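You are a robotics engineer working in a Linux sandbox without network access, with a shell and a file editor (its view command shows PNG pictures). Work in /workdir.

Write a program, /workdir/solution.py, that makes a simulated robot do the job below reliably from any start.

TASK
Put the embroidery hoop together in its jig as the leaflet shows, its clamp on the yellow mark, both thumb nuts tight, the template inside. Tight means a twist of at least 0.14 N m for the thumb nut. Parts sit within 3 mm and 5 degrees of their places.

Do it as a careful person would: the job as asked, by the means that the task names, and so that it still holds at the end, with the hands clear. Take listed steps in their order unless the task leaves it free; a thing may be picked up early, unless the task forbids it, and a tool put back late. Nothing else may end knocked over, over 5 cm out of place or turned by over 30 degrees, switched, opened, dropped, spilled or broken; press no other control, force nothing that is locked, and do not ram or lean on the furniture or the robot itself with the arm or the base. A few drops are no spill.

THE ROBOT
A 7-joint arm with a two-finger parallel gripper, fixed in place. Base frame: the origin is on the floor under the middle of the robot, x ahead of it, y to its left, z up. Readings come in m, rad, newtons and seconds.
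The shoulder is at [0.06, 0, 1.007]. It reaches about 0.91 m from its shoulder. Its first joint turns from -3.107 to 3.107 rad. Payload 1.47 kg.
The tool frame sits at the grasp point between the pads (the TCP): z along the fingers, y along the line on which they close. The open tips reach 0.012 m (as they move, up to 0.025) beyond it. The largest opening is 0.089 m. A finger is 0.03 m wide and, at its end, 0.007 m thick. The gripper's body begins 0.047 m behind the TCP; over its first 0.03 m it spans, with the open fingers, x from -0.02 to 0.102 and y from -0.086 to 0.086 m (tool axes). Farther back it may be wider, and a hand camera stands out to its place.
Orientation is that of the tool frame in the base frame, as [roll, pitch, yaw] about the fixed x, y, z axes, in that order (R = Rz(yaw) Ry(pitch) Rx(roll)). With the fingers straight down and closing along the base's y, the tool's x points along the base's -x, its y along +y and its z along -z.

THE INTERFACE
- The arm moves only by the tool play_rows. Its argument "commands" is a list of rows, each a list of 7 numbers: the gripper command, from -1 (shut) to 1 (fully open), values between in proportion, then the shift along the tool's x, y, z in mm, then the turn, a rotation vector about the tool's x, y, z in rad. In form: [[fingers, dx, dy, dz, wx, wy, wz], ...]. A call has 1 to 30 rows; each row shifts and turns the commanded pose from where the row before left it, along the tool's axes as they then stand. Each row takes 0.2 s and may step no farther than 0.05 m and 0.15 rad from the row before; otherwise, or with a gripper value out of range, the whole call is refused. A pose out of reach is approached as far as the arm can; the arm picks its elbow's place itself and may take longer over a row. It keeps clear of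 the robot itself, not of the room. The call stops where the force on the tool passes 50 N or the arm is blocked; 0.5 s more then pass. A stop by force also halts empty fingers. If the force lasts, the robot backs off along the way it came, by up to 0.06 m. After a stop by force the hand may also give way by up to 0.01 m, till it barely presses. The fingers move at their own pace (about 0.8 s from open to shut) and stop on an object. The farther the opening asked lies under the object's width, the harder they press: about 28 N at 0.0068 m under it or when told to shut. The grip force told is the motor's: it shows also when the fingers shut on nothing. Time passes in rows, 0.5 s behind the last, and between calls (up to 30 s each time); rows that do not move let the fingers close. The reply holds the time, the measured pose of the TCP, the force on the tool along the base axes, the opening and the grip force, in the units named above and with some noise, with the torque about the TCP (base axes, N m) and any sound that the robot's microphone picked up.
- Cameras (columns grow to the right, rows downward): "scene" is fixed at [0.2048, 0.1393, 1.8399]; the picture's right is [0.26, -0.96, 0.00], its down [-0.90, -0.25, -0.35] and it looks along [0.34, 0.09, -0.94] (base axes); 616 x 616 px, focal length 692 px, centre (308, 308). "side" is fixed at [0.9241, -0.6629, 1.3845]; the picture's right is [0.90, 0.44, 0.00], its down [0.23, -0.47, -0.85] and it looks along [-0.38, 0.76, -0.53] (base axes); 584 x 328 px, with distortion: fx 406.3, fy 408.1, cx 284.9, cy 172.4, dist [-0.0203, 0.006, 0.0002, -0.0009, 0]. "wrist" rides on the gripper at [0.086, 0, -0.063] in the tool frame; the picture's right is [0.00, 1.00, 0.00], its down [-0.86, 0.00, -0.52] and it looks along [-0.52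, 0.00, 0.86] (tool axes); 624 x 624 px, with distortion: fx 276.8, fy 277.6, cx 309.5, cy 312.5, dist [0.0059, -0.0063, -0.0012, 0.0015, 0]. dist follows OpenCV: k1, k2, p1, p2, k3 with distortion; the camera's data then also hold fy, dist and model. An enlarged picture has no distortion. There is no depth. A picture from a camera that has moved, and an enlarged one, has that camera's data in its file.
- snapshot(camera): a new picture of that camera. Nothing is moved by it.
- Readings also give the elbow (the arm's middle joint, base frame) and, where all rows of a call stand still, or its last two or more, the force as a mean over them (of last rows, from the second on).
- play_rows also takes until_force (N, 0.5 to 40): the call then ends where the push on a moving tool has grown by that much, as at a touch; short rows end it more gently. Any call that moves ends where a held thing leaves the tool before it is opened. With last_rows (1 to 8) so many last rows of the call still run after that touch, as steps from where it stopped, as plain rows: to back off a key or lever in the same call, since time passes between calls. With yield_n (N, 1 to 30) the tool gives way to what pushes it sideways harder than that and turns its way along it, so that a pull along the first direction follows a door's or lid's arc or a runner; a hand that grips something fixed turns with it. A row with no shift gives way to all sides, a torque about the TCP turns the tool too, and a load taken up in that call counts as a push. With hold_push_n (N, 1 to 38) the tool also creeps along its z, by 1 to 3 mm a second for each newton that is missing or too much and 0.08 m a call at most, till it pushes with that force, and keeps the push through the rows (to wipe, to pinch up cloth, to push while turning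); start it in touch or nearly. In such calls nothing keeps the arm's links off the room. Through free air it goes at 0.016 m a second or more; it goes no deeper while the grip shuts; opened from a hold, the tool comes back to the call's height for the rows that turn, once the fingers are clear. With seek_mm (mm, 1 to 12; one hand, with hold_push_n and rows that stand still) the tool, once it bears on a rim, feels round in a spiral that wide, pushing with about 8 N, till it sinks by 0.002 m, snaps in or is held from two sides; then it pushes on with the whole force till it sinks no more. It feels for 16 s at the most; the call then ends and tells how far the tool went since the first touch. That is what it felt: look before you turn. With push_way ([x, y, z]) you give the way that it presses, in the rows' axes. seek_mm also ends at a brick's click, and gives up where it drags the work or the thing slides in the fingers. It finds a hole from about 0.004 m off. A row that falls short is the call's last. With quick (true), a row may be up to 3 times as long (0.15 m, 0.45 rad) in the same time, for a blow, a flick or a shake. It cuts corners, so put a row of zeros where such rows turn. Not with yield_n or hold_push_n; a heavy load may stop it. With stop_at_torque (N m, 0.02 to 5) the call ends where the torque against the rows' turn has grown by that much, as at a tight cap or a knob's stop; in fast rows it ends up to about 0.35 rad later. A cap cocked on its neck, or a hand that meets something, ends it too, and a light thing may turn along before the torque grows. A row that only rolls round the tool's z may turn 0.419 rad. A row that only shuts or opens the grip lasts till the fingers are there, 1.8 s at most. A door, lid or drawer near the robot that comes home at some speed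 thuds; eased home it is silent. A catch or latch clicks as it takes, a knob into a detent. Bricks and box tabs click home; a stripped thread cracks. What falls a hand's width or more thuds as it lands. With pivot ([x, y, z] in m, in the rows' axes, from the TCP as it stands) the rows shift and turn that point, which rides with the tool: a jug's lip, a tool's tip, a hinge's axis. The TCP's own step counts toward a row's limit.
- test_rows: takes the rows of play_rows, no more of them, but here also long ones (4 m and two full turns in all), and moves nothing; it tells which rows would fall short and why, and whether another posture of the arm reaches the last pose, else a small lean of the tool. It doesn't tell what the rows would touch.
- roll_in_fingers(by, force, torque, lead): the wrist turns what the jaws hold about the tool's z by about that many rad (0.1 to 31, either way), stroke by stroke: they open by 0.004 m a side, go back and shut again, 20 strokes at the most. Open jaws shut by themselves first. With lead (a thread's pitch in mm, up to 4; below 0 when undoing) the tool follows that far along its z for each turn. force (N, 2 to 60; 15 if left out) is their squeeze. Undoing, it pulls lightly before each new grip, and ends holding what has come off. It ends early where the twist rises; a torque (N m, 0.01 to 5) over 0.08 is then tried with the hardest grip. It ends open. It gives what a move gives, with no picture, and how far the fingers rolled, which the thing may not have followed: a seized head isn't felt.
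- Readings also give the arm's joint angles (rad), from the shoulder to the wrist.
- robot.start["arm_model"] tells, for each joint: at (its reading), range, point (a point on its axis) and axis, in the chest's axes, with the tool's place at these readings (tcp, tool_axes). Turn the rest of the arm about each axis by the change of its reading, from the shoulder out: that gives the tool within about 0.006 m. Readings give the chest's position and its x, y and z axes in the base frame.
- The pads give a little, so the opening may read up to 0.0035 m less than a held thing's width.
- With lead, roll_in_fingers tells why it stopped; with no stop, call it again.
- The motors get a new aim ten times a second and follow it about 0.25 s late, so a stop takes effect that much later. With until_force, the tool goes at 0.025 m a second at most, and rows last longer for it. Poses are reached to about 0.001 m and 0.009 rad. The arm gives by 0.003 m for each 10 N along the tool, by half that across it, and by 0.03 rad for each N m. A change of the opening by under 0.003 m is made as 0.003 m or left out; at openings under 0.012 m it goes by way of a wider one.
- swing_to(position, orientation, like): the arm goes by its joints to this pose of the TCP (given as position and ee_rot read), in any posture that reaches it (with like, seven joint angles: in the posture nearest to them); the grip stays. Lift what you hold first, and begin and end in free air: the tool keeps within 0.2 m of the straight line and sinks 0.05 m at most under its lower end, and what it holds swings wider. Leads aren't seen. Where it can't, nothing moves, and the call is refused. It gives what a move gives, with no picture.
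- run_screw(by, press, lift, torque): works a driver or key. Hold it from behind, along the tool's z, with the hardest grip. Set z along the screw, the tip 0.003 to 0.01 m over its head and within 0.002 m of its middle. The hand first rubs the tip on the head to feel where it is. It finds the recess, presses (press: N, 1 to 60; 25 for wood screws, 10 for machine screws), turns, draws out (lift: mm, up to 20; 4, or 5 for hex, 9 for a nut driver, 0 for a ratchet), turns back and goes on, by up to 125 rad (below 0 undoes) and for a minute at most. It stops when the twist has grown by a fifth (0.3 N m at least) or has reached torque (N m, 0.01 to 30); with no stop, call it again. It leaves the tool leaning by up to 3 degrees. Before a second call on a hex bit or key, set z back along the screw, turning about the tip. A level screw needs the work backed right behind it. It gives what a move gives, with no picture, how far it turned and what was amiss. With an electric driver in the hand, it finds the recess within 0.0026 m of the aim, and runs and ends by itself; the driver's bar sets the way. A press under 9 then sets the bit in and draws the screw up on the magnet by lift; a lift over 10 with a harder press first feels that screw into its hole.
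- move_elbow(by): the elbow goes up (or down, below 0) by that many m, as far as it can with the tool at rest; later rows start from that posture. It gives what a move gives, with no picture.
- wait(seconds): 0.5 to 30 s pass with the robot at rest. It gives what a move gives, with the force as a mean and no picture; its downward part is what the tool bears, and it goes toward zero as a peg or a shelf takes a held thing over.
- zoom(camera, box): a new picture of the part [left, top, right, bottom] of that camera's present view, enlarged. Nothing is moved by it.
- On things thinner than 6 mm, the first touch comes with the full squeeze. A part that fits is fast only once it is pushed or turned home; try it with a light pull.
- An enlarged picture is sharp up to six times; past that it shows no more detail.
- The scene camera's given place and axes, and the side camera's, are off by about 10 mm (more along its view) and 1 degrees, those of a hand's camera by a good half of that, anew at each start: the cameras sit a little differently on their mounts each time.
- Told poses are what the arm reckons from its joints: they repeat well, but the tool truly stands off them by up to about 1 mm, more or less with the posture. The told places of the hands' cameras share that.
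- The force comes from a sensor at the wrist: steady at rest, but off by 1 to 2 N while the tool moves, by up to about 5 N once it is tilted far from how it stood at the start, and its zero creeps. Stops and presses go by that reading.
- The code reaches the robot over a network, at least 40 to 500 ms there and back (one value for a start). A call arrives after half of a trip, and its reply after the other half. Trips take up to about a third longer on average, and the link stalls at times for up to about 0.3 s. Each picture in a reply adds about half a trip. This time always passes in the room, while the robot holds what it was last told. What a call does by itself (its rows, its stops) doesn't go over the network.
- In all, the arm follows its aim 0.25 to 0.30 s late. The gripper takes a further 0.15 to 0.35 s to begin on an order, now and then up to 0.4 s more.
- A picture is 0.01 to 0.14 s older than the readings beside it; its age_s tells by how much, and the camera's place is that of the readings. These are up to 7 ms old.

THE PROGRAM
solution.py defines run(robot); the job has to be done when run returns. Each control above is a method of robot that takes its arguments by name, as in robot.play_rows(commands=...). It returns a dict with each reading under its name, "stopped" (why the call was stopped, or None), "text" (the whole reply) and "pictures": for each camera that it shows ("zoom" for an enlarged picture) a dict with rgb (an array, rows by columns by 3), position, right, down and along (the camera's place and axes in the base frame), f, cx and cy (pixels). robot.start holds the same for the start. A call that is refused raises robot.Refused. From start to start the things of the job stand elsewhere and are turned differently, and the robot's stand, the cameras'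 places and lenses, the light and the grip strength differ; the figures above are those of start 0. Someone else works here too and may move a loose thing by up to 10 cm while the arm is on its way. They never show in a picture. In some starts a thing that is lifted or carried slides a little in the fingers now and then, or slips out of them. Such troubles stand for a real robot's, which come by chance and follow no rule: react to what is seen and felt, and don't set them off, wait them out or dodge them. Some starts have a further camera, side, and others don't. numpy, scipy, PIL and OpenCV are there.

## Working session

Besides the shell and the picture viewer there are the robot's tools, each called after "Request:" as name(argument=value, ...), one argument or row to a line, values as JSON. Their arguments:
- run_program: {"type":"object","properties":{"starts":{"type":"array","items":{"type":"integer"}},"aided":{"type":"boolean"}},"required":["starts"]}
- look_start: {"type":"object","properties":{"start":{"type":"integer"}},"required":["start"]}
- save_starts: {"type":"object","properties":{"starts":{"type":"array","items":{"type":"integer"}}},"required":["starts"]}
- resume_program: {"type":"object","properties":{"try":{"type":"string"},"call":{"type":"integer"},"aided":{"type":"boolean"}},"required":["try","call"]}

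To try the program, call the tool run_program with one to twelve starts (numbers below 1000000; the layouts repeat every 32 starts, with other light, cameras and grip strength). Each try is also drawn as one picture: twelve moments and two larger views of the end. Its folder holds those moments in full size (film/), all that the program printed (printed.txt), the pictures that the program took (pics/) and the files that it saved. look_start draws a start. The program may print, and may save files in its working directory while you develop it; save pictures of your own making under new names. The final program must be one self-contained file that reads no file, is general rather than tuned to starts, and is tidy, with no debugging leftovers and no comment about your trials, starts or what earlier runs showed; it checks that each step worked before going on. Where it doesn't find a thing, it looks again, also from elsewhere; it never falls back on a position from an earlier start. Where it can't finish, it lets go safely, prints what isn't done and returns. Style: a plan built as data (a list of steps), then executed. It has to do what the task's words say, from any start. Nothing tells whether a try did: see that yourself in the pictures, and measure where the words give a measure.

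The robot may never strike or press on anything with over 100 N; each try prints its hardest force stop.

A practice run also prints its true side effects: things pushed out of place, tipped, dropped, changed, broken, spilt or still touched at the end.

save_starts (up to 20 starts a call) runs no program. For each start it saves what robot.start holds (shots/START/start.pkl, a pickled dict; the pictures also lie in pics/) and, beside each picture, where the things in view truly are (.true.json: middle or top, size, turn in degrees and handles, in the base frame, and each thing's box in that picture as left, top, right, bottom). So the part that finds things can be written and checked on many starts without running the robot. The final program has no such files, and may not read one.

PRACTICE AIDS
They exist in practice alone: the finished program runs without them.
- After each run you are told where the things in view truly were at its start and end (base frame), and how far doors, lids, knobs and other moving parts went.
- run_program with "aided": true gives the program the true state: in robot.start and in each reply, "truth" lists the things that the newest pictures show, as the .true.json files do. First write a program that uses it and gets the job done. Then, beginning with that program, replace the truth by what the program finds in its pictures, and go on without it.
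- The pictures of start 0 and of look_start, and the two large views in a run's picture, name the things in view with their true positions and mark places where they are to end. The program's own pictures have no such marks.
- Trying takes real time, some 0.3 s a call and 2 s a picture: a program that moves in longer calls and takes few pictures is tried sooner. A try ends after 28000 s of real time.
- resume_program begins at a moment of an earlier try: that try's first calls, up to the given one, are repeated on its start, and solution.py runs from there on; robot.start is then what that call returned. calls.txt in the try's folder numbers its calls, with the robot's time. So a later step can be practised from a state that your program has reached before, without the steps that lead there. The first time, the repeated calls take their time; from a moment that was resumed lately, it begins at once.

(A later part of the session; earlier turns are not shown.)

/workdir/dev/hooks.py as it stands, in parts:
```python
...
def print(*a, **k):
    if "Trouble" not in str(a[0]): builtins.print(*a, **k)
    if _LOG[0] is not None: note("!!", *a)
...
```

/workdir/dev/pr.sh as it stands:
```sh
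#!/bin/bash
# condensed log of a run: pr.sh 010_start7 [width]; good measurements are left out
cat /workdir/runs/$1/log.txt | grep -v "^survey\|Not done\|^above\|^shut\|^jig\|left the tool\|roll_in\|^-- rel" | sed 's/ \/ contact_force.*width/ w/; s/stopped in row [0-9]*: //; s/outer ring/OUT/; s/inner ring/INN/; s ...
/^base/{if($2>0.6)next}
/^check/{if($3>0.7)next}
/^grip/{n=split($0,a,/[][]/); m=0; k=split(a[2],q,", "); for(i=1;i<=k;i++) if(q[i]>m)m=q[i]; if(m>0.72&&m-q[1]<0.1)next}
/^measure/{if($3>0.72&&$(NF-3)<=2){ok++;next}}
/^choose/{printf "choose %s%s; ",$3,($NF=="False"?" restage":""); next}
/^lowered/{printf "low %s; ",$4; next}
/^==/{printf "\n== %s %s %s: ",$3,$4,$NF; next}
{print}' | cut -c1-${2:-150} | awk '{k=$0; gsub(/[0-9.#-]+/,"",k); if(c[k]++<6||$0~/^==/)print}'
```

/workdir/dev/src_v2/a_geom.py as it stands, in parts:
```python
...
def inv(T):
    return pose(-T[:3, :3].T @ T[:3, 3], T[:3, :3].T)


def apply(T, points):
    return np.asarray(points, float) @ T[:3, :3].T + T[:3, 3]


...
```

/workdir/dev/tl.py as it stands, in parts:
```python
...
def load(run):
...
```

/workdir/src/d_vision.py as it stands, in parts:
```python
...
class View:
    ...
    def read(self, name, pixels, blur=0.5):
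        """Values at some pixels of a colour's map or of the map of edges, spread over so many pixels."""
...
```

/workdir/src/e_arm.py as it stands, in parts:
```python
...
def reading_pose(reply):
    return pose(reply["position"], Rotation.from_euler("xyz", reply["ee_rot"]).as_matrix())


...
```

Request:
run_program(
  starts=[9,5],
  aided=true,
)

```text
start 9: the program ran to its end; ended at 1413 s after 873 calls; force stops 0; side effects: none; picture: runs/013_start9/film.png
truly, at the start (base frame, m): outer ring middle [0.359, 0.285, 0.751], turned -146.0 degrees; inner ring middle [0.849, 0.113, 0.761], turned 45.0 degrees; hoop arm middle [0.671, -0.029, 0.769], turned -45.0 degrees; hoop arm middle [0.715, 0.015, 0.769], turned -45.0 degrees; centring template middle [0.436, 0.544, 0.76], turned 40.0 degrees; thumb nut middle [0.776, -0.077, 0.754], turned 54.0 degrees; thumb nut middle [0.505, 0.024, 0.751], turned 84.0 degrees; orange banded cone middle [0.204, 0.454, 0.787], turned 115.0 degrees; purple banded cone middle [0.259, 0.509, 0.787], turned -105.0 degrees; pink banded cone middle [0.149, 0.509, 0.787], turned 45.0 degrees; teal banded cone middle [0.204, 0.564, 0.787], turned -175.0 degrees; order label middle [0.311, 0.629, 0.815], turned -45.0 degrees; label feeder middle [0.33, 0.648, 0.777], turned -45.0 degrees; order carton right bottom flap middle [0.046, 0.605, 0.744], turned to -0.0 degrees (shut 90.0, open 0.0); hoop jig middle [0.646, 0.278, 0.763], turned -45.0 degrees; order carton right wall middle [0.113, 0.672, 0.744], turned to 2.0 degrees (shut 90.0, open 0.0)
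truly, at the end (base frame, m): outer ring middle [0.644, 0.272, 0.767], turned -45.0 degrees; inner ring middle [0.65, 0.276, 0.777], turned 135.0 degrees; hoop arm middle [0.574, 0.352, 0.787], turned 134.0 degrees; hoop arm middle [0.725, 0.201, 0.787], turned -45.0 degrees; centring template middle [0.436, 0.544, 0.76], turned 40.0 degrees; thumb nut middle [0.661, 0.183, 0.772], turned 155.0 degrees; thumb nut middle [0.702, 0.224, 0.795], turned -173.0 degrees; hoop jig middle [0.646, 0.278, 0.763], turned -45.0 degrees; hoop board middle [0.668, 0.3, 0.743], turned -45.0 degrees; leaflet middle [0.809, 0.441, 0.879], turned -45.0 degrees; arm rest middle [0.693, -0.007, 0.753], turned -45.0 degrees
truly, parts that move: order carton right bottom flap turns from 90 (shut) to 0 (open) degrees: -0 at the start, -0 to -0 on the way, -0 at the end; order carton right wall turns from 90 (shut) to 0 (open) degrees: 2 at the start, 2 to 2 on the way, 2 at the end; order carton back bottom flap turns from 90 (shut) to 0 (open) degrees: 0 at the start, 0 to 0 on the way, 0 at the end
Traceback (most recent call last):
  File "solution.py", line 1914, in run
    _run(robot)
    ~~~~^^^^^^^
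  File "solution.py", line 1802, in run
    job.carry_out(steps)
    ~~~~~~~~~~~~~^^^^^^^
  File "solution.py", line 1923, in _carry_out
    _carry(self, steps)
    ~~~~~~^^^^^^^^^^^^^
  File "solution.py", line 1771, in carry_out
    self.do(waiting[0], [step.part for step in waiting])
    ~~~~~~~^^^^^^^^^^^^^^^^^^^^^^^^^^^^^^^^^^^^^^^^^^^^^
  File "solution.py", line 1850, in _do
    if _TRIES[step] > 4 + 2 * BUDGET[step.part.name]: raise RuntimeError("stuck")
                                                      ^^^^^^^^^^^^^^^^^^^^^^^^^^^
RuntimeError: stuck

calls 874 cpu 343

start 5: the program ran to its end; ended at 1097 s after 654 calls; force stops 0; side effects: none; picture: runs/013_start5/film.png
truly, at the start (base frame, m): outer ring middle [0.311, 0.423, 0.751], turned 61.0 degrees; inner ring middle [0.907, 0.132, 0.761], turned -125.0 degrees; hoop arm middle [0.671, 0.042, 0.769], turned -45.0 degrees; hoop arm middle [0.715, 0.085, 0.769], turned -45.0 degrees; centring template middle [0.454, 0.509, 0.76], turned -124.0 degrees; thumb nut middle [0.616, 0.146, 0.754], turned -110.0 degrees; thumb nut middle [0.451, 0.28, 0.754], turned 92.0 degrees; hoop jig middle [0.646, 0.348, 0.763], turned -45.0 degrees; orange banded cone middle [0.204, 0.525, 0.787], turned 115.0 degrees; purple banded cone middle [0.259, 0.58, 0.787], turned -105.0 degrees; hoop board middle [0.668, 0.371, 0.743], turned -45.0 degrees
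truly, at the end (base frame, m): outer ring middle [0.643, 0.346, 0.767], turned -45.0 degrees; inner ring middle [0.648, 0.35, 0.777], turned -45.0 degrees; hoop arm middle [0.572, 0.426, 0.787], turned 135.0 degrees; hoop arm middle [0.724, 0.274, 0.787], turned -45.0 degrees; centring template middle [0.454, 0.509, 0.76], turned -124.0 degrees; thumb nut middle [0.629, 0.161, 0.756], turned 105.0 degrees; thumb nut middle [0.451, 0.28, 0.754], turned 92.0 degrees; hoop jig middle [0.646, 0.349, 0.763], turned -45.0 degrees; arm rest middle [0.693, 0.064, 0.753], turned -45.0 degrees; hoop board middle [0.668, 0.371, 0.743], turned -45.0 degrees; leaflet middle [0.809, 0.512, 0.879], turned -45.0 degrees
truly, parts that move: order carton right bottom flap turns from 90 (shut) to 0 (open) degrees: -0 at the start, -0 to -0 on the way, -0 at the end
Traceback (most recent call last):
  File "solution.py", line 1914, in run
    _run(robot)
    ~~~~^^^^^^^
  File "solution.py", line 1802, in run
    job.carry_out(steps)
    ~~~~~~~~~~~~~^^^^^^^
  File "solution.py", line 1923, in _carry_out
    _carry(self, steps)
    ~~~~~~^^^^^^^^^^^^^
  File "solution.py", line 1771, in carry_out
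    self.do(waiting[0], [step.part for step in waiting])
    ~~~~~~~^^^^^^^^^^^^^^^^^^^^^^^^^^^^^^^^^^^^^^^^^^^^^
  File "solution.py", line 1850, in _do
    if _TRIES[step] > 4 + 2 * BUDGET[step.part.name]: raise RuntimeError("stuck")
                                                      ^^^^^^^^^^^^^^^^^^^^^^^^^^^
RuntimeError: stuck

calls 655 cpu 246
```

```bash
cd /workdir && dev/pr.sh 013_start9 170; echo; echo ------; dev/pr.sh 013_start5 170
```

```text
== OUT in 35.4: choose 1.15; low -0.1; 
== INN in 125.0: choose 2.66; low 6.2; 
== right arm 176.6: choose 2.02; !! DROP

== right arm 221.2: choose 7.43; low 0.5; 
== left arm 279.3: choose 2.46; !! DROP

== left arm 349.7: choose 6.28; low 0.3; 
== right NUT, 394.6: choose 0.24; measure NUT 0.83 [81.0 -281.1 -6.7 | 179.4 0 -7.3] #262 err 3 tilt 175/17 ov40
drag 0.00030545485813264375 [-14. -24.   0.] [80.3 -281.2 18.2 | 166.3 69.0 0.0]
drag from [0.2 0.4 -5.4 | 0.1 -0.4 -0.1] [-0.4, 1.5, 2.1]
drag to [-27.3 7.2 -5.6 | 0.1 -0.4 -0.1] [0.2, 0.6, 0.1]
!! the fingers don't get round the NUT

== right NUT, 441.6: choose 1.7; !! DROP

== right NUT, 514.1: choose 0.99; !! DROP

== right NUT, 582.9: choose 0.33; !! DROP
== right NUT, 646.4: choose 0.64; base 0.51 [1.2 0.4 0 | 0 0 -0.1] ov79
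low 4.2; 
== left NUT, 704.4: choose 0.27; !! DROP
== left NUT, 786.7: drag 0.005125759440398785 [-14. -24.   0.] [78.1 -57.6 45.1 | 142.7 109.7 0.0]
drag from [0.2 0.6 0.1 | -0.1 0 0.3] [-0.4, 0.6, 0.5]
drag to [-27.3 -7.4 0.7 | -0.1 0 0.3] [-0.1, 0.7, -0.4]
!! the fingers don't get round the NUT
== left NUT, 840.9: drag 0.008799124584829147 [ -7. -27.   0.] [78.0 -58.4 45.0 | 166.3 69.0 0.0]
drag from [-0.1 -0.1 0.1 | 0.2 -0.1 0.3] [0.0, 0.6, 0.3]
drag to [-24.6 14.0 0 | 0.2 -0.1 0.3] [-0.1, 0.6, 0.2]
!! the fingers don't get round the NUT
== left NUT, 894.8: drag 0.056287394156948924 [-14. -24.   0.] [77.7 -58.5 45.3 | 109.5 142.9 0.0]
drag from [0.8 -0.2 0.4 | 0 -0.1 0.3] [0.0, 0.7, 0.2]
drag to [-19.1 -19.8 0.2 | 0 0 0.3] [0.0, 0.6, -0.3]
!! the fingers don't get round the NUT
measure NUT 0.71 [49.7 18.8 11.0 | 82.4 42.9 42.9] #599 err 32 tilt 90/0 ov108
== left NUT, 953.5: drag 0.0672826463684391 [ -7. -27.   0.] [78.1 -58.3 45.8 | 178.4 23.6 0.0]
drag from [0.1 -0.5 0.7 | 0.2 0 0.3] [-0.2, 0.5, 0.4]
drag to [-14.5 23.0 1.5 | 0.2 0 0.3] [-0.3, 0.7, -0.1]
!! the fingers don't get round the NUT
measure NUT 0.84 [99.9 11.3 11.0 | 82.6 -42.3 -42.3] #634 err 28 tilt 90/0 ov117
== left NUT, 1006.5: drag inf [24. 14.  0.] [93.6 6.8 46.0 | 166.3 69.0 0.0]
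!! the fingers don't get round the NUT
measure NUT 0.78 [52.9 -8.7 11.0 | 51.0 92.2 92.2] #660 err 27 tilt 90/0 ov125
== left NUT, 1043.9: drag 17.510677929726103 [-27.   7.   0.] [48.0 -7.7 46.0 | 178.4 23.6 0.0]
measure NUT 0.79 [87.1 -5.6 14.9 | 99.9 33.5 26.1] #693 err 28 tilt 104/0 ov133
== left NUT, 1095.3: drag 11.820312272518537 [ 24. -14.   0.] [91.7 -11.7 49.5 | 166.3 69.0 0.0]
drag from [0.0 0.3 -7.7 | 0.1 -0.2 0.4] [-0.8, 0.9, 0.8]
drag to [7.7 26.9 -7.3 | 0.1 -0.2 0.4] [-0.4, 0.6, -0.3]
measure NUT 0.67 [102.6 -4.5 11.0 | 60.8 -81.1 -81.1] #727 err 27 tilt 90/0 ov141
measure NUT 0.67 [102.3 -5.6 11.0 | 57.1 -85.6 -85.6] #728 err 27 tilt 90/0 ov142
!! the OUT is out of its seat
!! the INN is out of its seat
measure INN 0.6 [4.0 0 0.0 | 0 0.1 -180.0] #793 err 1 tilt 0/0 ov161
measure INN 0.6 [4.0 0.1 0 | 0 0.0 0.1] #794 err 1 tilt 0/0 ov162
measure INN 0.09 [-98.7 -50.2 -8.5 | -12.9 -5.2 57.7] #795 err 117 tilt 13/0 ov163
measure INN 0.1 [-78.4 71.3 2.8 | 5.3 -14.7 102.1] #796 err 109 tilt 14/0 ov164
!! the ARM is out of its seat
!! the ARM is out of its seat
== OUT in 1335.2: !! the fingers don't get round the OUT
== OUT in 1361.7: !! the fingers don't get round the OUT
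== OUT in 1387.9: !! the fingers don't get round the OUT
== OUT in 1413.2: !! Traceback (most recent call last):
  File "solution.py", line 1914, in run
    _run(robot)
    ~~~~^^^^^^^
  File "solution.py", line 1802, in run
    job.carry_out(steps)
    ~~~~~~~~~~~~~^^^^^^^
  File "solution.py", line 1923, in _carry_out
    _carry(self, steps)
    ~~~~~~^^^^^^^^^^^^^
  File "solution.py", line 1771, in carry_out
    self.do(waiting[0], [step.part for step in waiting])
    ~~~~~~~^^^^^^^^^^^^^^^^^^^^^^^^^^^^^^^^^^^^^^^^^^^^^
  File "solution.py", line 1850, in _do
    if _TRIES[step] > 4 + 2 * BUDGET[step.part.name]: raise RuntimeError("stuck")
                                                      ^^^^^^^^^^^^^^^^^^^^^^^^^^^
RuntimeError: stuck
!! calls 874 cpu 343

------

== OUT in 35.5: choose 0.93; low 0; 
== INN in 118.8: choose 3.98; low 6.7; 
== right arm 171.5: choose 2.64; !! DROP

== right arm 213.3: choose 4.67; measure ARM 0.61 [230.5 -52.5 -16.0 | 0 0 -173.7] #148 err 49 tilt 0/0 ov17
!! the fingers don't get round the ARM

== right arm 250.7: choose 6.45; base 0 [-1.2 0.5 0 | 0 0 -0.1] ov23
low 0; base 0.5 [-0.4 0.4 0 | 0 0 -0.4] ov24

== left arm 308.1: choose 0.77; choose 1.26; !! DROP

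== left arm 387.2: choose 4.56; base 0.45 [-0.1 0.7 0 | 0 0.0 -0.2] ov40
low 0.5; 
== right NUT, 434.3: choose 0.25; !! DROP

== right NUT, 482.6: choose 0.29; !! DROP
== right NUT, 559.5: choose 24.61 restage; !! DROP
== right NUT, 625.0: choose 24.85 restage; grip NUT [0.49, 0.57, 0.53] change [-5.2 9.3 3.2 | 8.3 5.6 0.4] w 0.0212 ov70
measure NUT 0.48 [-88.6 -169.2 11.0 | 84.6 36.3 36.3] #444 err 24 tilt 90/0 ov71
== right NUT, 683.5: choose 24.55 restage; 
== right NUT, 761.4: choose 23.21 restage; 
== right NUT, 829.5: choose 23.4 restage; 
== right NUT, 894.5: choose 23.2 restage; 
== right NUT, 956.9: choose 23.24 restage; 
== right NUT, 1026.3: choose 23.2 restage; 
== right NUT, 1094.1: !! Traceback (most recent call last):
  File "solution.py", line 1914, in run
    _run(robot)
    ~~~~^^^^^^^
  File "solution.py", line 1802, in run
    job.carry_out(steps)
    ~~~~~~~~~~~~~^^^^^^^
  File "solution.py", line 1923, in _carry_out
    _carry(self, steps)
    ~~~~~~^^^^^^^^^^^^^
  File "solution.py", line 1771, in carry_out
    self.do(waiting[0], [step.part for step in waiting])
    ~~~~~~~^^^^^^^^^^^^^^^^^^^^^^^^^^^^^^^^^^^^^^^^^^^^^
  File "solution.py", line 1850, in _do
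    if _TRIES[step] > 4 + 2 * BUDGET[step.part.name]: raise RuntimeError("stuck")
                                                      ^^^^^^^^^^^^^^^^^^^^^^^^^^^
RuntimeError: stuck
!! calls 655 cpu 246
```

```bash
cd /workdir && sed -n '/right thumb nut, tight 559/,$p' runs/013_start5/log.txt | cut -c1-210 | head -90; cat dev/tl.py dev/sheet.py
```

```text
== the right thumb nut, tight 559.5
choose thumb nut 24.61 [4.5 -16.9 -14.8 | -20.6 -26.8 -73.0] rolls 1.43 False
measure thumb nut 0.93 [69.9 -48.0 15.5 | -128.0 126.5 0.0] [0.93, 0.98] #367 err 1 tilt 180/180 ov58
measure thumb nut 0.87 [69.5 -48.0 15.6 | 128.0 -126.5 -0.0] [0.87, 0.82] #372 err 0 tilt 180/180 ov59
shut thumb nut 0.0189 27.8 [3.6, -1.0, 11.9] [-0.1 -1.0 -2.9 | 0.3 0.2 -0.1]
   <381 play_rows> time: 586.6 / contact_force: [-1.1, 0.2, -0.4] / moment: [0.02, -0.13, -0.06] / width: 0.0 / stopped in row 4: the held thing left the tool; the commanded pose is now the measured one
!! Trouble: the part slipped in the fingers
measure thumb nut 0.88 [66.5 -43.0 15.4 | -119.2 134.9 0.0] [0.88, 0.9] #394 err 1 tilt 180/180 ov60
base 0.81 [-0.2 0.5 0.0 | -0.0 0.0 -0.2] ov61
check hoop arm 0.89 [0.5 0.2 0.1 | 0.0 -0.0 0.1] middle off [ 0.7 -0.6] ov62
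base 0.79 [-0.2 0.5 0.0 | -0.0 -0.0 -0.1] ov63
check hoop arm 0.86 [0.8 0.3 0.1 | -0.0 -0.1 -0.2] middle off [0.6 0.4] ov64
base 0.74 [-0.2 1.6 0.1 | -0.0 -0.0 -0.2] ov65
check inner ring 0.87 [0.0 -1.0 0.2 | -0.0 -0.0 -0.1] middle off [-0.2  0.5] ov66
check outer ring 0.87 [-0.2 1.5 0.2 | -0.0 -0.0 -0.3] middle off [-0.3  1.5] ov67
== the right thumb nut, tight 625.0
choose thumb nut 24.85 [8.7 -15.1 -14.8 | -16.5 -28.6 -58.4] rolls 1.83 False
measure thumb nut 0.93 [66.7 -43.9 15.4 | 119.2 -134.9 -0.0] [0.93, 0.95] #416 err 1 tilt 180/180 ov68
measure thumb nut 0.88 [66.1 -43.7 15.5 | -119.2 134.9 0.0] [0.88, 0.86] #421 err 1 tilt 180/180 ov69
shut thumb nut 0.0212 27.6 [-1.7, 0.3, -0.9] [-0.6 0.1 -0.6 | 0.2 0.0 -0.0]
grip thumb nut [0.49, 0.57, 0.53] change [-5.2 9.3 3.2 | 8.3 5.6 0.4] w 0.0212 ov70
measure thumb nut 0.48 [-88.6 -169.2 11.0 | 84.6 36.3 36.3] [0.48, 0.53, 0.0] #444 err 24 tilt 90/0 ov71
measure thumb nut 0.88 [86.9 -137.6 -0.6 | 175.8 -38.5 0.0] [0.88, 0.9] #445 err 1 tilt 180/180 ov72
== the right thumb nut, tight 683.5
choose thumb nut 24.55 [12.4 -12.4 -14.8 | -12.4 -29.9 -43.8] rolls 0.74 False
measure thumb nut 0.96 [87.0 -137.7 -0.6 | 175.8 -38.5 -0.0] [0.96, 0.94] #451 err 1 tilt 180/180 ov73
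measure thumb nut 0.87 [86.4 -137.9 -0.5 | 175.8 -38.5 -0.0] [0.87, 0.85] #456 err 1 tilt 180/180 ov74
shut thumb nut 0.0221 28.0 [-0.8, -0.2, -0.8] [0.3 -0.2 0.3 | -0.4 -0.1 -0.1]
grip thumb nut [0.85, 0.52, 0.56] change [1.5 -1.6 -0.5 | 0.7 0.6 0.0] w 0.0221 ov75
measure thumb nut 0.9 [111.9 -157.2 -5.2 | 42.0 100.7 100.6] [0.9, 0.95] #481 err 1 tilt 90/90 ov76
== the right thumb nut, tight 761.4
choose thumb nut 23.21 [0.0 20.5 -0.8 | 54.3 -54.3 77.6] rolls 0.28 False
measure thumb nut 0.86 [111.4 -157.3 -5.2 | 42.3 100.4 100.3] [0.86, 0.85] #486 err 1 tilt 90/90 ov77
measure thumb nut 0.9 [111.5 -157.1 -5.3 | 42.2 100.5 100.5] [0.9, 0.89] #491 err 1 tilt 90/90 ov78
shut thumb nut 0.0221 28.0 [-0.1, -0.2, -0.6] [0.7 -0.2 -0.5 | 0.1 0.1 -0.0]
grip thumb nut [0.98] change [0.3 -2.0 -1.9 | -0.2 0.3 -0.1] w 0.0221 ov79
measure thumb nut 0.96 [120.2 -151.8 -6.0 | 30.8 111.7 108.4] [0.83, 0.96] #514 err 1 tilt 92/90 ov80
== the right thumb nut, tight 829.5
choose thumb nut 23.4 [0.0 20.5 -0.8 | 54.3 -54.3 77.6] rolls 0.02 False
measure thumb nut 0.97 [119.5 -151.4 -6.0 | 30.9 111.6 108.3] [0.97, 0.89] #519 err 1 tilt 92/90 ov81
measure thumb nut 0.98 [119.7 -151.8 -6.0 | 29.1 112.9 109.5] [0.98, 0.91] #524 err 1 tilt 92/90 ov82
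shut thumb nut 0.0221 27.5 [-0.3, 0.0, 0.1] [-0.2 -0.1 -0.4 | 0.1 0.2 0.3]
grip thumb nut [0.98] change [0.3 -1.4 -0.7 | -1.9 -0.3 0.1] w 0.0221 ov83
measure thumb nut 0.85 [120.2 -152.2 -5.0 | 27.1 112.2 112.1] [0.85, 0.84] #550 err 1 tilt 90/90 ov84
== the right thumb nut, tight 894.5
choose thumb nut 23.2 [0.0 20.5 -0.8 | 54.3 -54.3 77.6] rolls -0.04 False
measure thumb nut 0.88 [119.6 -152.2 -5.0 | 28.7 111.0 111.0] [0.88, 0.88] #555 err 1 tilt 90/90 ov85
measure thumb nut 0.94 [119.4 -152.8 -7.3 | 28.8 111.2 110.8] [0.8, 0.94] #560 err 2 tilt 90/90 ov86
shut thumb nut 0.0221 28.0 [-0.8, 0.4, -0.6] [-0.4 0.1 -0.1 | 0.2 0.1 -0.3]
grip thumb nut [0.98] change [0.1 -0.1 -1.2 | -0.5 0.0 -0.1] w 0.0221 ov87
measure thumb nut 0.92 [119.8 -153.5 -5.7 | 29.9 112.1 109.2] [0.79, 0.92] #582 err 0 tilt 92/90 ov88
== the right thumb nut, tight 956.9
choose thumb nut 23.24 [0.0 20.5 -0.8 | 54.3 -54.3 77.6] rolls 0.01 False
measure thumb nut 0.92 [119.2 -153.6 -5.7 | 29.5 112.4 109.4] [0.92, 0.87] #587 err 1 tilt 92/90 ov89
measure thumb nut 0.99 [119.4 -153.8 -5.7 | 29.8 112.2 109.2] [0.99, 0.92] #592 err 1 tilt 92/90 ov90
shut thumb nut 0.0221 27.9 [-0.5, 0.0, -0.1] [0.0 0.6 0.4 | 0.0 -0.0 0.2]
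grip thumb nut [0.98] change [-0.5 -1.6 -0.5 | -1.6 -0.0 -0.1] w 0.0221 ov91
measure thumb nut 0.89 [118.7 -153.5 -5.1 | 29.5 110.5 110.5] [0.89, 0.91] #620 err 1 tilt 90/90 ov92
== the right thumb nut, tight 1026.3
choose thumb nut 23.2 [0.0 20.5 -0.8 | 54.3 -54.3 77.6] rolls 0.01 False
measure thumb nut 0.86 [118.3 -153.8 -5.2 | 28.2 111.4 111.4] [0.86, 0.86] #625 err 1 tilt 90/90 ov93
measure thumb nut 0.9 [118.2 -154.4 -7.8 | 28.5 111.4 111.0] [0.77, 0.9] #630 err 2 tilt 90/90 ov94
shut thumb nut 0.0221 27.6 [-0.5, 0.3, -0.2] [0.1 0.3 0.2 | -0.2 0.2 -0.1]
grip thumb nut [1.0] change [-0.4 -0.3 0.4 | -0.7 0.3 -0.1] w 0.0221 ov95
measure thumb nut 0.89 [117.2 -152.9 -5.1 | 28.6 111.1 111.1] [0.89, 0.84] #654 err 1 tilt 90/90 ov96
== the right thumb nut, tight 1094.1
!! Traceback (most recent call last):
  File "solution.py", line 1914, in run
    _run(robot)
    ~~~~^^^^^^^
  File "solution.py", line 1802, in run
    job.carry_out(steps)
    ~~~~~~~~~~~~~^^^^^^^
  File "solution.py", line 1923, in _carry_out
    _carry(self, steps)
    ~~~~~~^^^^^^^^^^^^^
  File "solution.py", line 1771, in carry_out
    self.do(waiting[0], [step.part for step in waiting])
    ~~~~~~~^^^^^^^^^^^^^^^^^^^^^^^^^^^^^^^^^^^^^^^^^^^^^
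  File "solution.py", line 1850, in _do
    if _TRIES[step] > 4 + 2 * BUDGET[step.part.name]: raise RuntimeError("stuck")
                                                      ^^^^^^^^^^^^^^^^^^^^^^^^^^^
RuntimeError: stuck

!! calls 655 cpu 246
exec(open('/workdir/solution.py').read())
import sys; sys.path.insert(0,'/workdir/dev'); os.makedirs('/tmp/ov',exist_ok=True); os.chdir('/tmp/ov')
from replay import *; from sheet import sheet
def load(run):
    R=Replay(run); job=Assembly(R); f=f'/workdir/runs/{run}/cal2.pkl'
    if not os.path.exists(f):
        with contextlib.redirect_stdout(io.StringIO()):
            job.jig=job.find_jig(); job.calibrate()
        pickle.dump((job.jig,job.arm.mount,job.arm.gains),open(f,'wb'))
    job.jig,job.arm.mount,job.arm.gains=pickle.load(open(f,'rb'))
    def view(i):
        for j in range(i,-1,-1):
            if 'position' in R.log[j][2]: job.arm.reply=R.log[j][2]; break
        return job.arm.wrist_view(list(unpack(R.log[i][2])['pictures'].values())[0])
    pics=[(i,n[0]) for i,(n,k,r) in enumerate(R.log) if n in('snapshot','zoom')]
    return job,view,pics,R.log
def ovs(names,cols=1,size=None): sheet([cv2.imread('/tmp/ov/ov_%03d.jpg'%int(n[2:])) for n in names],cols,'/workdir/dev/s1.png',size)
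import sys,pickle,numpy as np,cv2
def sheet(ims,cols,out,size=None):
    if size: ims=[cv2.resize(i,size,interpolation=cv2.INTER_AREA) for i in ims]
    h=max(i.shape[0] for i in ims); w=max(i.shape[1] for i in ims)
    rows=(len(ims)+cols-1)//cols
    S=np.zeros((rows*h,cols*w,3),np.uint8)
    for k,i in enumerate(ims):
        S[k//cols*h:k//cols*h+i.shape[0],k%cols*w:k%cols*w+i.shape[1]]=i
    cv2.imwrite(out,S)
if __name__=="__main__":
    sheet([cv2.imread(p) for p in sys.argv[3:]],int(sys.argv[2]),sys.argv[1])
```

```bash
cd /workdir && cat dev/calls.py; cat > dev/v1.py <<'E'
exec(open('/workdir/dev/tl.py').read())
job,view,pics,log=load('013_start5')
for i in range(524,552):
    n,k,r=log[i]
    if 'position' in r:
        T=reading_pose(r); J=inv(job.jig)@T
        tr=[(np.round(apply(inv(job.jig),x['centre'])*1000,1),x.get('tilt')) for x in r.get('truth',[]) if 'nut' in x['name'] and 'centre' in x]
        print(i,n,len(k.get('commands',[])),(J[:3,3]*1000).round(1),'z',J[:3,2].round(2),'x',J[:3,0].round(2),r['width'],r['contact_force'],(r['stopped'] or '')[:30],tr[:2])
E
python dev/v1.py
```

```text
import sys,pickle,numpy as np
np.set_printoptions(suppress=True,precision=3,linewidth=200)
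L=pickle.load(open(f'/workdir/runs/{sys.argv[1]}/log.pkl','rb'))
for i in range(int(sys.argv[2]),int(sys.argv[3])):
    n,k,r=L[i]
    if 'time' not in r: print(i,n); continue
    c=np.array(k.get('commands',[[0]*7]))
    print(i,n[:4],r['time'],len(c),c[:,1:4].sum(0).round(1),c[:,4:].sum(0).round(2),k.get('until_force',''),np.array(r['position']),np.array(r['ee_rot']).round(2),r['contact_force'],r['width'],(r['stopped'] or '')[:40])
525 play_rows 1 [ 120.1 -149.9   15.1] z [ 0.15  0.28 -0.95] x [0.46 0.83 0.32] 0.0315 [-0.4, 0.0, -0.4]  [(array([ 124.2, -144.2,   -5.8]), 90), (array([ -89.4, -187.7,   -7.8]), 0)]
526 play_rows 1 [ 119.4 -152.1   15. ] z [ 0.15  0.27 -0.95] x [0.45 0.83 0.31] 0.0315 [-0.7, -0.1, -0.6]  [(array([ 124.2, -144.2,   -5.8]), 90), (array([ -89.4, -187.7,   -7.8]), 0)]
527 play_rows 1 [ 119.9 -151.2   13.7] z [ 0.15  0.28 -0.95] x [0.46 0.83 0.32] 0.0315 [-0.3, -0.1, -0.4]  [(array([ 124.2, -144.2,   -5.8]), 90), (array([ -89.4, -187.7,   -7.8]), 0)]
528 play_rows 1 [ 119.4 -152.1   14.8] z [ 0.15  0.28 -0.95] x [0.46 0.83 0.32] 0.0315 [-0.3, 0.4, -0.6]  [(array([ 124.2, -144.2,   -5.8]), 90), (array([ -89.4, -187.7,   -7.8]), 0)]
529 play_rows 1 [ 119.6 -152.5   14.8] z [ 0.15  0.28 -0.95] x [0.46 0.83 0.32] 0.0221 [-0.1, 0.1, 0.0]  [(array([ 123.5, -144.9,   -5.8]), 90), (array([ -89.4, -187.7,   -7.8]), 0)]
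530 play_rows 2 [ 119.5 -152.4   14.8] z [ 0.15  0.28 -0.95] x [0.46 0.83 0.32] 0.0221 [-0.3, 0.0, 0.1]  [(array([ 123.5, -144.9,   -5.8]), 90), (array([ -89.4, -187.7,   -7.8]), 0)]
531 play_rows 4 [ 119.2 -152.3   26.5] z [ 0.15  0.28 -0.95] x [0.46 0.83 0.32] 0.0221 [-0.5, 0.2, -1.1]  [(array([ 123.5, -144.9,    6.2]), 90), (array([ -89.4, -187.7,   -7.8]), 0)]
532 play_rows 6 [ 119.5 -152.1   83.3] z [ 0.15  0.28 -0.95] x [0.46 0.83 0.32] 0.0221 [-0.4, 0.5, -0.9]  [(array([ 123.5, -144.9,   63.2]), 90), (array([ -89.4, -187.7,   -7.8]), 0)]
533 wait 0 [ 119.5 -152.2   82.8] z [ 0.15  0.28 -0.95] x [0.46 0.83 0.32] 0.0221 [-0.6, 0.4, -1.0]  [(array([ 123.5, -144.9,   62.2]), 90), (array([ -89.4, -187.7,   -7.8]), 0)]
536 play_rows 1 [ 119.5 -152.1   83.8] z [ 0.15  0.28 -0.95] x [0.46 0.83 0.32] 0.0221 [-0.5, 0.2, -1.0]  [(array([ 123.5, -144.9,   63.2]), 90), (array([ -89.4, -187.7,   -7.8]), 0)]
537 play_rows 5 [ 112.5 -162.5   82.4] z [ 0.3   0.52 -0.8 ] x [0.39 0.69 0.6 ] 0.0221 [-1.3, 0.2, -1.2]  [(array([ 120. , -149.9,   66.2]), 71), (array([ -89.4, -187.7,   -7.8]), 0)]
538 play_rows 16 [ 113.2 -162.4   28.3] z [ 0.3   0.52 -0.8 ] x [0.39 0.69 0.6 ] 0.0221 [-1.0, 0.2, -0.6]  [(array([ 121.4, -149.9,   11.2]), 71), (array([ -89.4, -187.7,   -7.8]), 0)]
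539 play_rows 14 [ 113.7 -162.2   13.3] z [ 0.3   0.53 -0.8 ] x [0.39 0.69 0.61] 0.0221 [-2.2, -0.4, 2.7]  [(array([ 121.4, -149.9,   -3.8]), 71), (array([ -89.4, -187.7,   -7.8]), 0)]
540 play_rows 1 [ 114.9 -162.3   12.9] z [ 0.3   0.53 -0.79] x [0.39 0.69 0.61] 0.0313 [-0.6, -1.1, 2.7]  [(array([ 123.5, -144.9,   -5.8]), 90), (array([ -89.4, -187.7,   -7.8]), 0)]
541 play_rows 5 [ 107.7 -173.    26.3] z [ 0.3   0.53 -0.8 ] x [0.39 0.69 0.61] 0.0313 [-0.9, 0.2, -0.5]  [(array([ 123.5, -144.9,   -5.8]), 90), (array([ -89.4, -187.7,   -7.8]), 0)]
542 play_rows 5 [ 107.1 -172.5   78.9] z [ 0.3   0.53 -0.8 ] x [0.39 0.69 0.61] 0.0313 [-0.9, 0.3, -1.1]  [(array([ 123.5, -144.9,   -5.8]), 90), (array([ -89.4, -187.7,   -7.8]), 0)]
543 play_rows 1 [ 106.8 -172.7   78.9] z [ 0.3   0.53 -0.8 ] x [0.39 0.69 0.61] 0.0888 [-1.0, 0.3, -0.7]  [(array([ 123.5, -144.9,   -5.8]), 90), (array([ -89.4, -187.7,   -7.8]), 0)]
544 play_rows 17 [ 162.  -159.6  129.9] z [-0.09  0.03 -1.  ] x [ 0.97 -0.24 -0.1 ] 0.0888 [-0.8, -0.1, -0.7]  [(array([ 123.5, -144.9,   -5.8]), 90), (array([ -89.4, -187.7,   -7.8]), 0)]
545 wait 0 [ 162.7 -159.4  129.6] z [-0.09  0.02 -1.  ] x [ 0.97 -0.24 -0.1 ] 0.0888 [-0.7, 0.0, -0.5]  [(array([ 123.5, -144.9,   -5.8]), 90), (array([ -89.4, -187.7,   -7.8]), 0)]
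547 play_rows 21 [  91.  -119.4  128.8] z [ 0.07 -0.07 -0.99] x [-0.71  0.7  -0.1 ] 0.0888 [0.1, -0.4, -0.4]  [(array([ 123.5, -144.9,   -5.8]), 90), (array([ -89.4, -187.7,   -7.8]), 0)]
548 wait 0 [  90.9 -119.1  129.4] z [ 0.07 -0.07 -0.99] x [-0.71  0.7  -0.1 ] 0.0888 [0.1, -0.4, -0.2]  [(array([ 123.5, -144.9,   -5.8]), 90), (array([ -89.4, -187.7,   -7.8]), 0)]
551 play_rows 15 [ 110.6 -171.2   72.3] z [ 0.15  0.3  -0.94] x [0.42 0.84 0.34] 0.0888 [-0.9, 0.1, -0.4]  [(array([ 123.5, -144.9,   -5.8]), 90), (array([ -89.4, -187.7,   -7.8]), 0)]
```

```bash
cd /workdir && sed -n '/left thumb nut, tight 704/,$p' runs/013_start9/log.txt | cut -c1-190 | head -110
```

```text
== the left thumb nut, tight 704.4
choose thumb nut 0.27 [0.0 0.0 27.0 | 173.9 46.6 0.0] rolls 0.16 0.82
measure thumb nut 0.99 [343.3 -159.5 -16.0 | -0.0 0.0 -0.0] [0.99, 1.0] #468 err 2 tilt 0/0 ov80
measure thumb nut 0.97 [343.3 -159.5 -16.1 | -0.0 0.0 -0.0] [0.97, 0.92] #473 err 2 tilt 0/0 ov81
shut thumb nut 0.0213 20.9 [-0.1, 0.6, 0.1] [0.6 -0.1 0.2 | -0.0 -0.3 -0.0]
grip thumb nut [0.98] change [-0.7 -0.3 -0.5 | -0.2 0.7 -0.0] w 0.0213 ov82
-- released
!! Trouble: the part slipped in the fingers
measure thumb nut 0.74 [75.2 -50.0 10.1 | 88.3 14.3 14.5] [0.67, 0.74, 0.76] #496 err 1 tilt 89/90 ov83
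measure thumb nut 0.77 [75.6 -50.2 9.5 | 86.1 13.8 14.6] [0.69, 0.74, 0.77] #497 err 1 tilt 87/90 ov84
base 0.91 [0.9 0.9 -0.0 | 0.0 0.0 -0.0] ov85
check hoop arm 0.89 [-0.3 0.6 0.1 | 0.0 -0.0 0.0] middle off [-1.2 -0.3] ov86
base 0.84 [0.9 0.9 -0.0 | 0.0 0.0 -0.0] ov87
check hoop arm 0.89 [-0.1 -0.4 -0.0 | 0.0 0.0 -0.3] middle off [0.8 0.3] ov88
base 0.79 [0.8 0.4 0.0 | 0.0 -0.0 -0.0] ov89
check inner ring 0.91 [0.2 0.4 -0.0 | 0.0 0.0 -0.0] middle off [0.9 0.9] ov90
check outer ring 0.87 [0.7 0.5 0.1 | 0.0 0.0 0.0] middle off [0.7 0.5] ov91
== the left thumb nut, tight 786.7
drag 0.005125759440398785 [-14. -24.   0.] [78.1 -57.6 45.1 | 142.7 109.7 0.0]
drag from [0.2 0.6 0.1 | -0.1 -0.0 0.3] [-0.4, 0.6, 0.5]
drag to [-27.3 -7.4 0.7 | -0.1 -0.0 0.3] [-0.1, 0.7, -0.4]
!! Trouble: the fingers don't get round the thumb nut
measure thumb nut 0.96 [75.3 -51.1 9.9 | 88.8 16.0 16.1] [0.75, 0.96] #531 err 1 tilt 90/90 ov92
base 0.89 [0.9 0.8 -0.0 | 0.0 0.0 -0.0] ov93
check hoop arm 0.91 [-0.3 0.6 0.1 | 0.0 -0.0 0.0] middle off [-1.3 -0.3] ov94
base 0.86 [0.9 0.8 -0.0 | 0.0 0.0 -0.0] ov95
check hoop arm 0.88 [-0.2 -0.4 -0.0 | 0.0 0.0 -0.3] middle off [0.8 0.2] ov96
base 0.79 [0.8 0.3 -0.0 | 0.0 0.0 0.0] ov97
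check inner ring 0.91 [0.2 0.4 -0.1 | 0.1 0.0 -0.1] middle off [0.9 0.8] ov98
check outer ring 0.88 [0.8 0.3 -0.0 | 0.0 0.0 0.0] middle off [0.8 0.3] ov99
== the left thumb nut, tight 840.9
drag 0.008799124584829147 [ -7. -27.   0.] [78.0 -58.4 45.0 | 166.3 69.0 0.0]
drag from [-0.1 -0.1 0.1 | 0.2 -0.1 0.3] [0.0, 0.6, 0.3]
drag to [-24.6 14.0 -0.0 | 0.2 -0.1 0.3] [-0.1, 0.6, 0.2]
!! Trouble: the fingers don't get round the thumb nut
measure thumb nut 0.94 [75.0 -51.2 10.4 | 89.0 16.1 16.1] [0.8, 0.94] #565 err 2 tilt 90/90 ov100
base 0.89 [1.0 0.7 0.0 | 0.0 0.0 -0.1] ov101
check hoop arm 0.89 [-0.3 0.6 0.1 | 0.0 -0.0 0.1] middle off [-1.2 -0.2] ov102
base 0.86 [1.0 0.7 0.0 | 0.0 0.0 -0.0] ov103
check hoop arm 0.88 [-0.1 -0.4 0.0 | 0.0 -0.0 -0.2] middle off [1.  0.1] ov104
base 0.8 [0.9 0.3 0.1 | -0.0 -0.0 -0.0] ov105
check inner ring 0.9 [0.1 0.5 0.0 | 0.0 0.0 -0.1] middle off [1.  0.7] ov106
check outer ring 0.87 [0.8 0.3 0.1 | -0.0 0.0 -0.0] middle off [0.8 0.3] ov107
== the left thumb nut, tight 894.8
drag 0.056287394156948924 [-14. -24.   0.] [77.7 -58.5 45.3 | 109.5 142.9 0.0]
drag from [0.8 -0.2 0.4 | -0.0 -0.1 0.3] [0.0, 0.7, 0.2]
drag to [-19.1 -19.8 0.2 | -0.0 -0.0 0.3] [0.0, 0.6, -0.3]
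!! Trouble: the fingers don't get round the thumb nut
measure thumb nut 0.71 [49.7 18.8 11.0 | 82.4 42.9 42.9] [0.71, 0.72, 0.0] #599 err 32 tilt 90/0 ov108
measure thumb nut 0.8 [75.5 -50.9 10.8 | 89.1 15.1 15.1] [0.8, 0.86] #600 err 2 tilt 90/90 ov109
base 0.91 [0.9 0.8 0.0 | 0.0 0.0 -0.1] ov110
check hoop arm 0.89 [-0.3 0.6 0.1 | 0.0 -0.0 0.0] middle off [-1.2 -0.3] ov111
base 0.86 [1.1 0.7 0.0 | 0.0 0.0 -0.0] ov112
check hoop arm 0.88 [-0.1 -0.4 0.0 | -0.0 -0.0 -0.3] middle off [1.  0.2] ov113
base 0.79 [0.8 0.4 0.0 | -0.0 -0.0 0.0] ov114
check inner ring 0.92 [0.2 0.4 0.0 | 0.0 0.0 -0.0] middle off [1.  0.8] ov115
check outer ring 0.88 [0.8 0.4 0.1 | 0.0 0.0 0.0] middle off [0.8 0.4] ov116
== the left thumb nut, tight 953.5
drag 0.0672826463684391 [ -7. -27.   0.] [78.1 -58.3 45.8 | 178.4 23.6 0.0]
drag from [0.1 -0.5 0.7 | 0.2 0.0 0.3] [-0.2, 0.5, 0.4]
drag to [-14.5 23.0 1.5 | 0.2 0.0 0.3] [-0.3, 0.7, -0.1]
!! Trouble: the fingers don't get round the thumb nut
measure thumb nut 0.84 [99.9 11.3 11.0 | 82.6 -42.3 -42.3] [0.84, 0.0] #634 err 28 tilt 90/0 ov117
base 0.89 [1.1 0.9 -0.0 | 0.0 0.0 -0.1] ov118
check hoop arm 0.87 [-0.3 0.6 0.1 | 0.0 -0.0 0.1] middle off [-1.3 -0.4] ov119
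base 0.85 [1.1 0.8 0.0 | 0.0 0.0 -0.0] ov120
check hoop arm 0.88 [-0.0 -0.4 0.0 | 0.0 -0.0 -0.3] middle off [1.1 0.2] ov121
base 0.78 [0.9 0.4 0.1 | -0.0 -0.0 0.0] ov122
check inner ring 0.92 [0.2 0.4 0.1 | 0.0 0.0 -0.0] middle off [1.1 0.8] ov123
check outer ring 0.87 [0.9 0.4 0.1 | 0.0 0.0 0.0] middle off [0.9 0.4] ov124
== the left thumb nut, tight 1006.5
drag inf [24. 14.  0.] [93.6 6.8 46.0 | 166.3 69.0 0.0]
!! Trouble: the fingers don't get round the thumb nut
measure thumb nut 0.78 [52.9 -8.7 11.0 | 51.0 92.2 92.2] [0.78, 0.74, 0.0] #660 err 27 tilt 90/0 ov125
base 0.89 [1.0 0.9 -0.0 | 0.0 0.0 -0.1] ov126
check hoop arm 0.88 [-0.3 0.6 0.1 | 0.0 -0.0 0.1] middle off [-1.3 -0.4] ov127
base 0.84 [1.1 0.9 -0.0 | 0.0 0.0 -0.0] ov128
check hoop arm 0.94 [-0.1 -0.4 -0.0 | 0.0 0.0 -0.3] middle off [1.  0.3] ov129
base 0.78 [1.0 0.5 0.0 | 0.0 -0.0 -0.0] ov130
check inner ring 0.93 [0.2 0.4 -0.0 | 0.0 0.0 -0.0] middle off [1.1 0.9] ov131
check outer ring 0.89 [0.9 0.4 0.1 | 0.0 0.0 -0.0] middle off [0.9 0.4] ov132
== the left thumb nut, tight 1043.9
drag 17.510677929726103 [-27.   7.   0.] [48.0 -7.7 46.0 | 178.4 23.6 0.0]
!! Trouble: the fingers don't get round the thumb nut
measure thumb nut 0.79 [87.1 -5.6 14.9 | 99.9 33.5 26.1] [0.64, 0.79, 0.0] #693 err 28 tilt 104/0 ov133
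base 0.91 [0.9 0.8 0.0 | 0.0 0.0 -0.1] ov134
check hoop arm 0.89 [-0.3 0.6 0.1 | 0.0 -0.0 0.0] middle off [-1.2 -0.3] ov135
base 0.84 [0.9 0.8 -0.0 | 0.0 0.0 -0.1] ov136
check hoop arm 0.88 [-0.1 -0.4 0.0 | 0.0 0.0 -0.3] middle off [0.9 0.1] ov137
base 0.79 [0.8 0.3 0.0 | -0.0 0.0 -0.0] ov138
check inner ring 0.91 [0.1 0.4 0.0 | 0.0 0.0 -0.1] middle off [0.9 0.8] ov139
check outer ring 0.87 [0.8 0.3 0.1 | 0.0 0.0 -0.0] middle off [0.8 0.3] ov140
== the left thumb nut, tight 1095.3
drag 11.820312272518537 [ 24. -14.   0.] [91.7 -11.7 49.5 | 166.3 69.0 0.0]
drag from [0.0 0.3 -7.7 | 0.1 -0.2 0.4] [-0.8, 0.9, 0.8]
drag to [7.7 26.9 -7.3 | 0.1 -0.2 0.4] [-0.4, 0.6, -0.3]
!! Trouble: the fingers don't get round the thumb nut
measure thumb nut 0.67 [102.6 -4.5 11.0 | 60.8 -81.1 -81.1] [0.67, 0.66, 0.0] #727 err 27 tilt 90/0 ov141
measure thumb nut 0.67 [102.3 -5.6 11.0 | 57.1 -85.6 -85.6] [0.67, 0.62, 0.0] #728 err 27 tilt 90/0 ov142
measure thumb nut 0.87 [75.1 -51.4 9.7 | 88.4 15.9 16.1] [0.79, 0.87] #729 err 1 tilt 89/90 ov143
base 0.83 [3.8 -0.2 -0.0 | 0.0 0.0 -0.1] ov144
check hoop arm 0.89 [0.3 0.4 0.1 | 0.0 -0.0 -0.3] middle off [-3.5  0.2] ov145
base 0.9 [3.8 -0.3 -0.0 | 0.0 0.0 -0.1] ov146
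check hoop arm 0.89 [-0.6 -0.4 -0.0 | 0.0 0.0 0.6] middle off [ 3.2 -0.6] ov147
base 0.81 [2.6 0.0 0.0 | 0.0 -0.0 -0.4] ov148
check inner ring 0.87 [1.2 -0.3 -0.1 | 0.0 0.0 -0.1] middle off [ 3.8 -0.3] ov149
check outer ring 0.84 [2.6 0.0 0.0 | 0.0 -0.0 -0.4] middle off [2.6 0. ] ov150
check outer ring 0.87 [2.6 0.0 0.2 | -0.0 0.0 -0.2] middle off [2.6 0. ] ov151
check outer ring 0.84 [2.8 -0.0 0.2 | -0.0 -0.0 -0.6] middle off [ 2.7 -0. ] ov152
!! Trouble: the outer ring is out of its seat
```

```bash
cd /workdir && python dev/sheet.py dev/s1.png 1 runs/013_start9/ov_040.jpg runs/013_start9/ov_108.jpg runs/013_start9/ov_117.jpg
```

```text
(no output)
```

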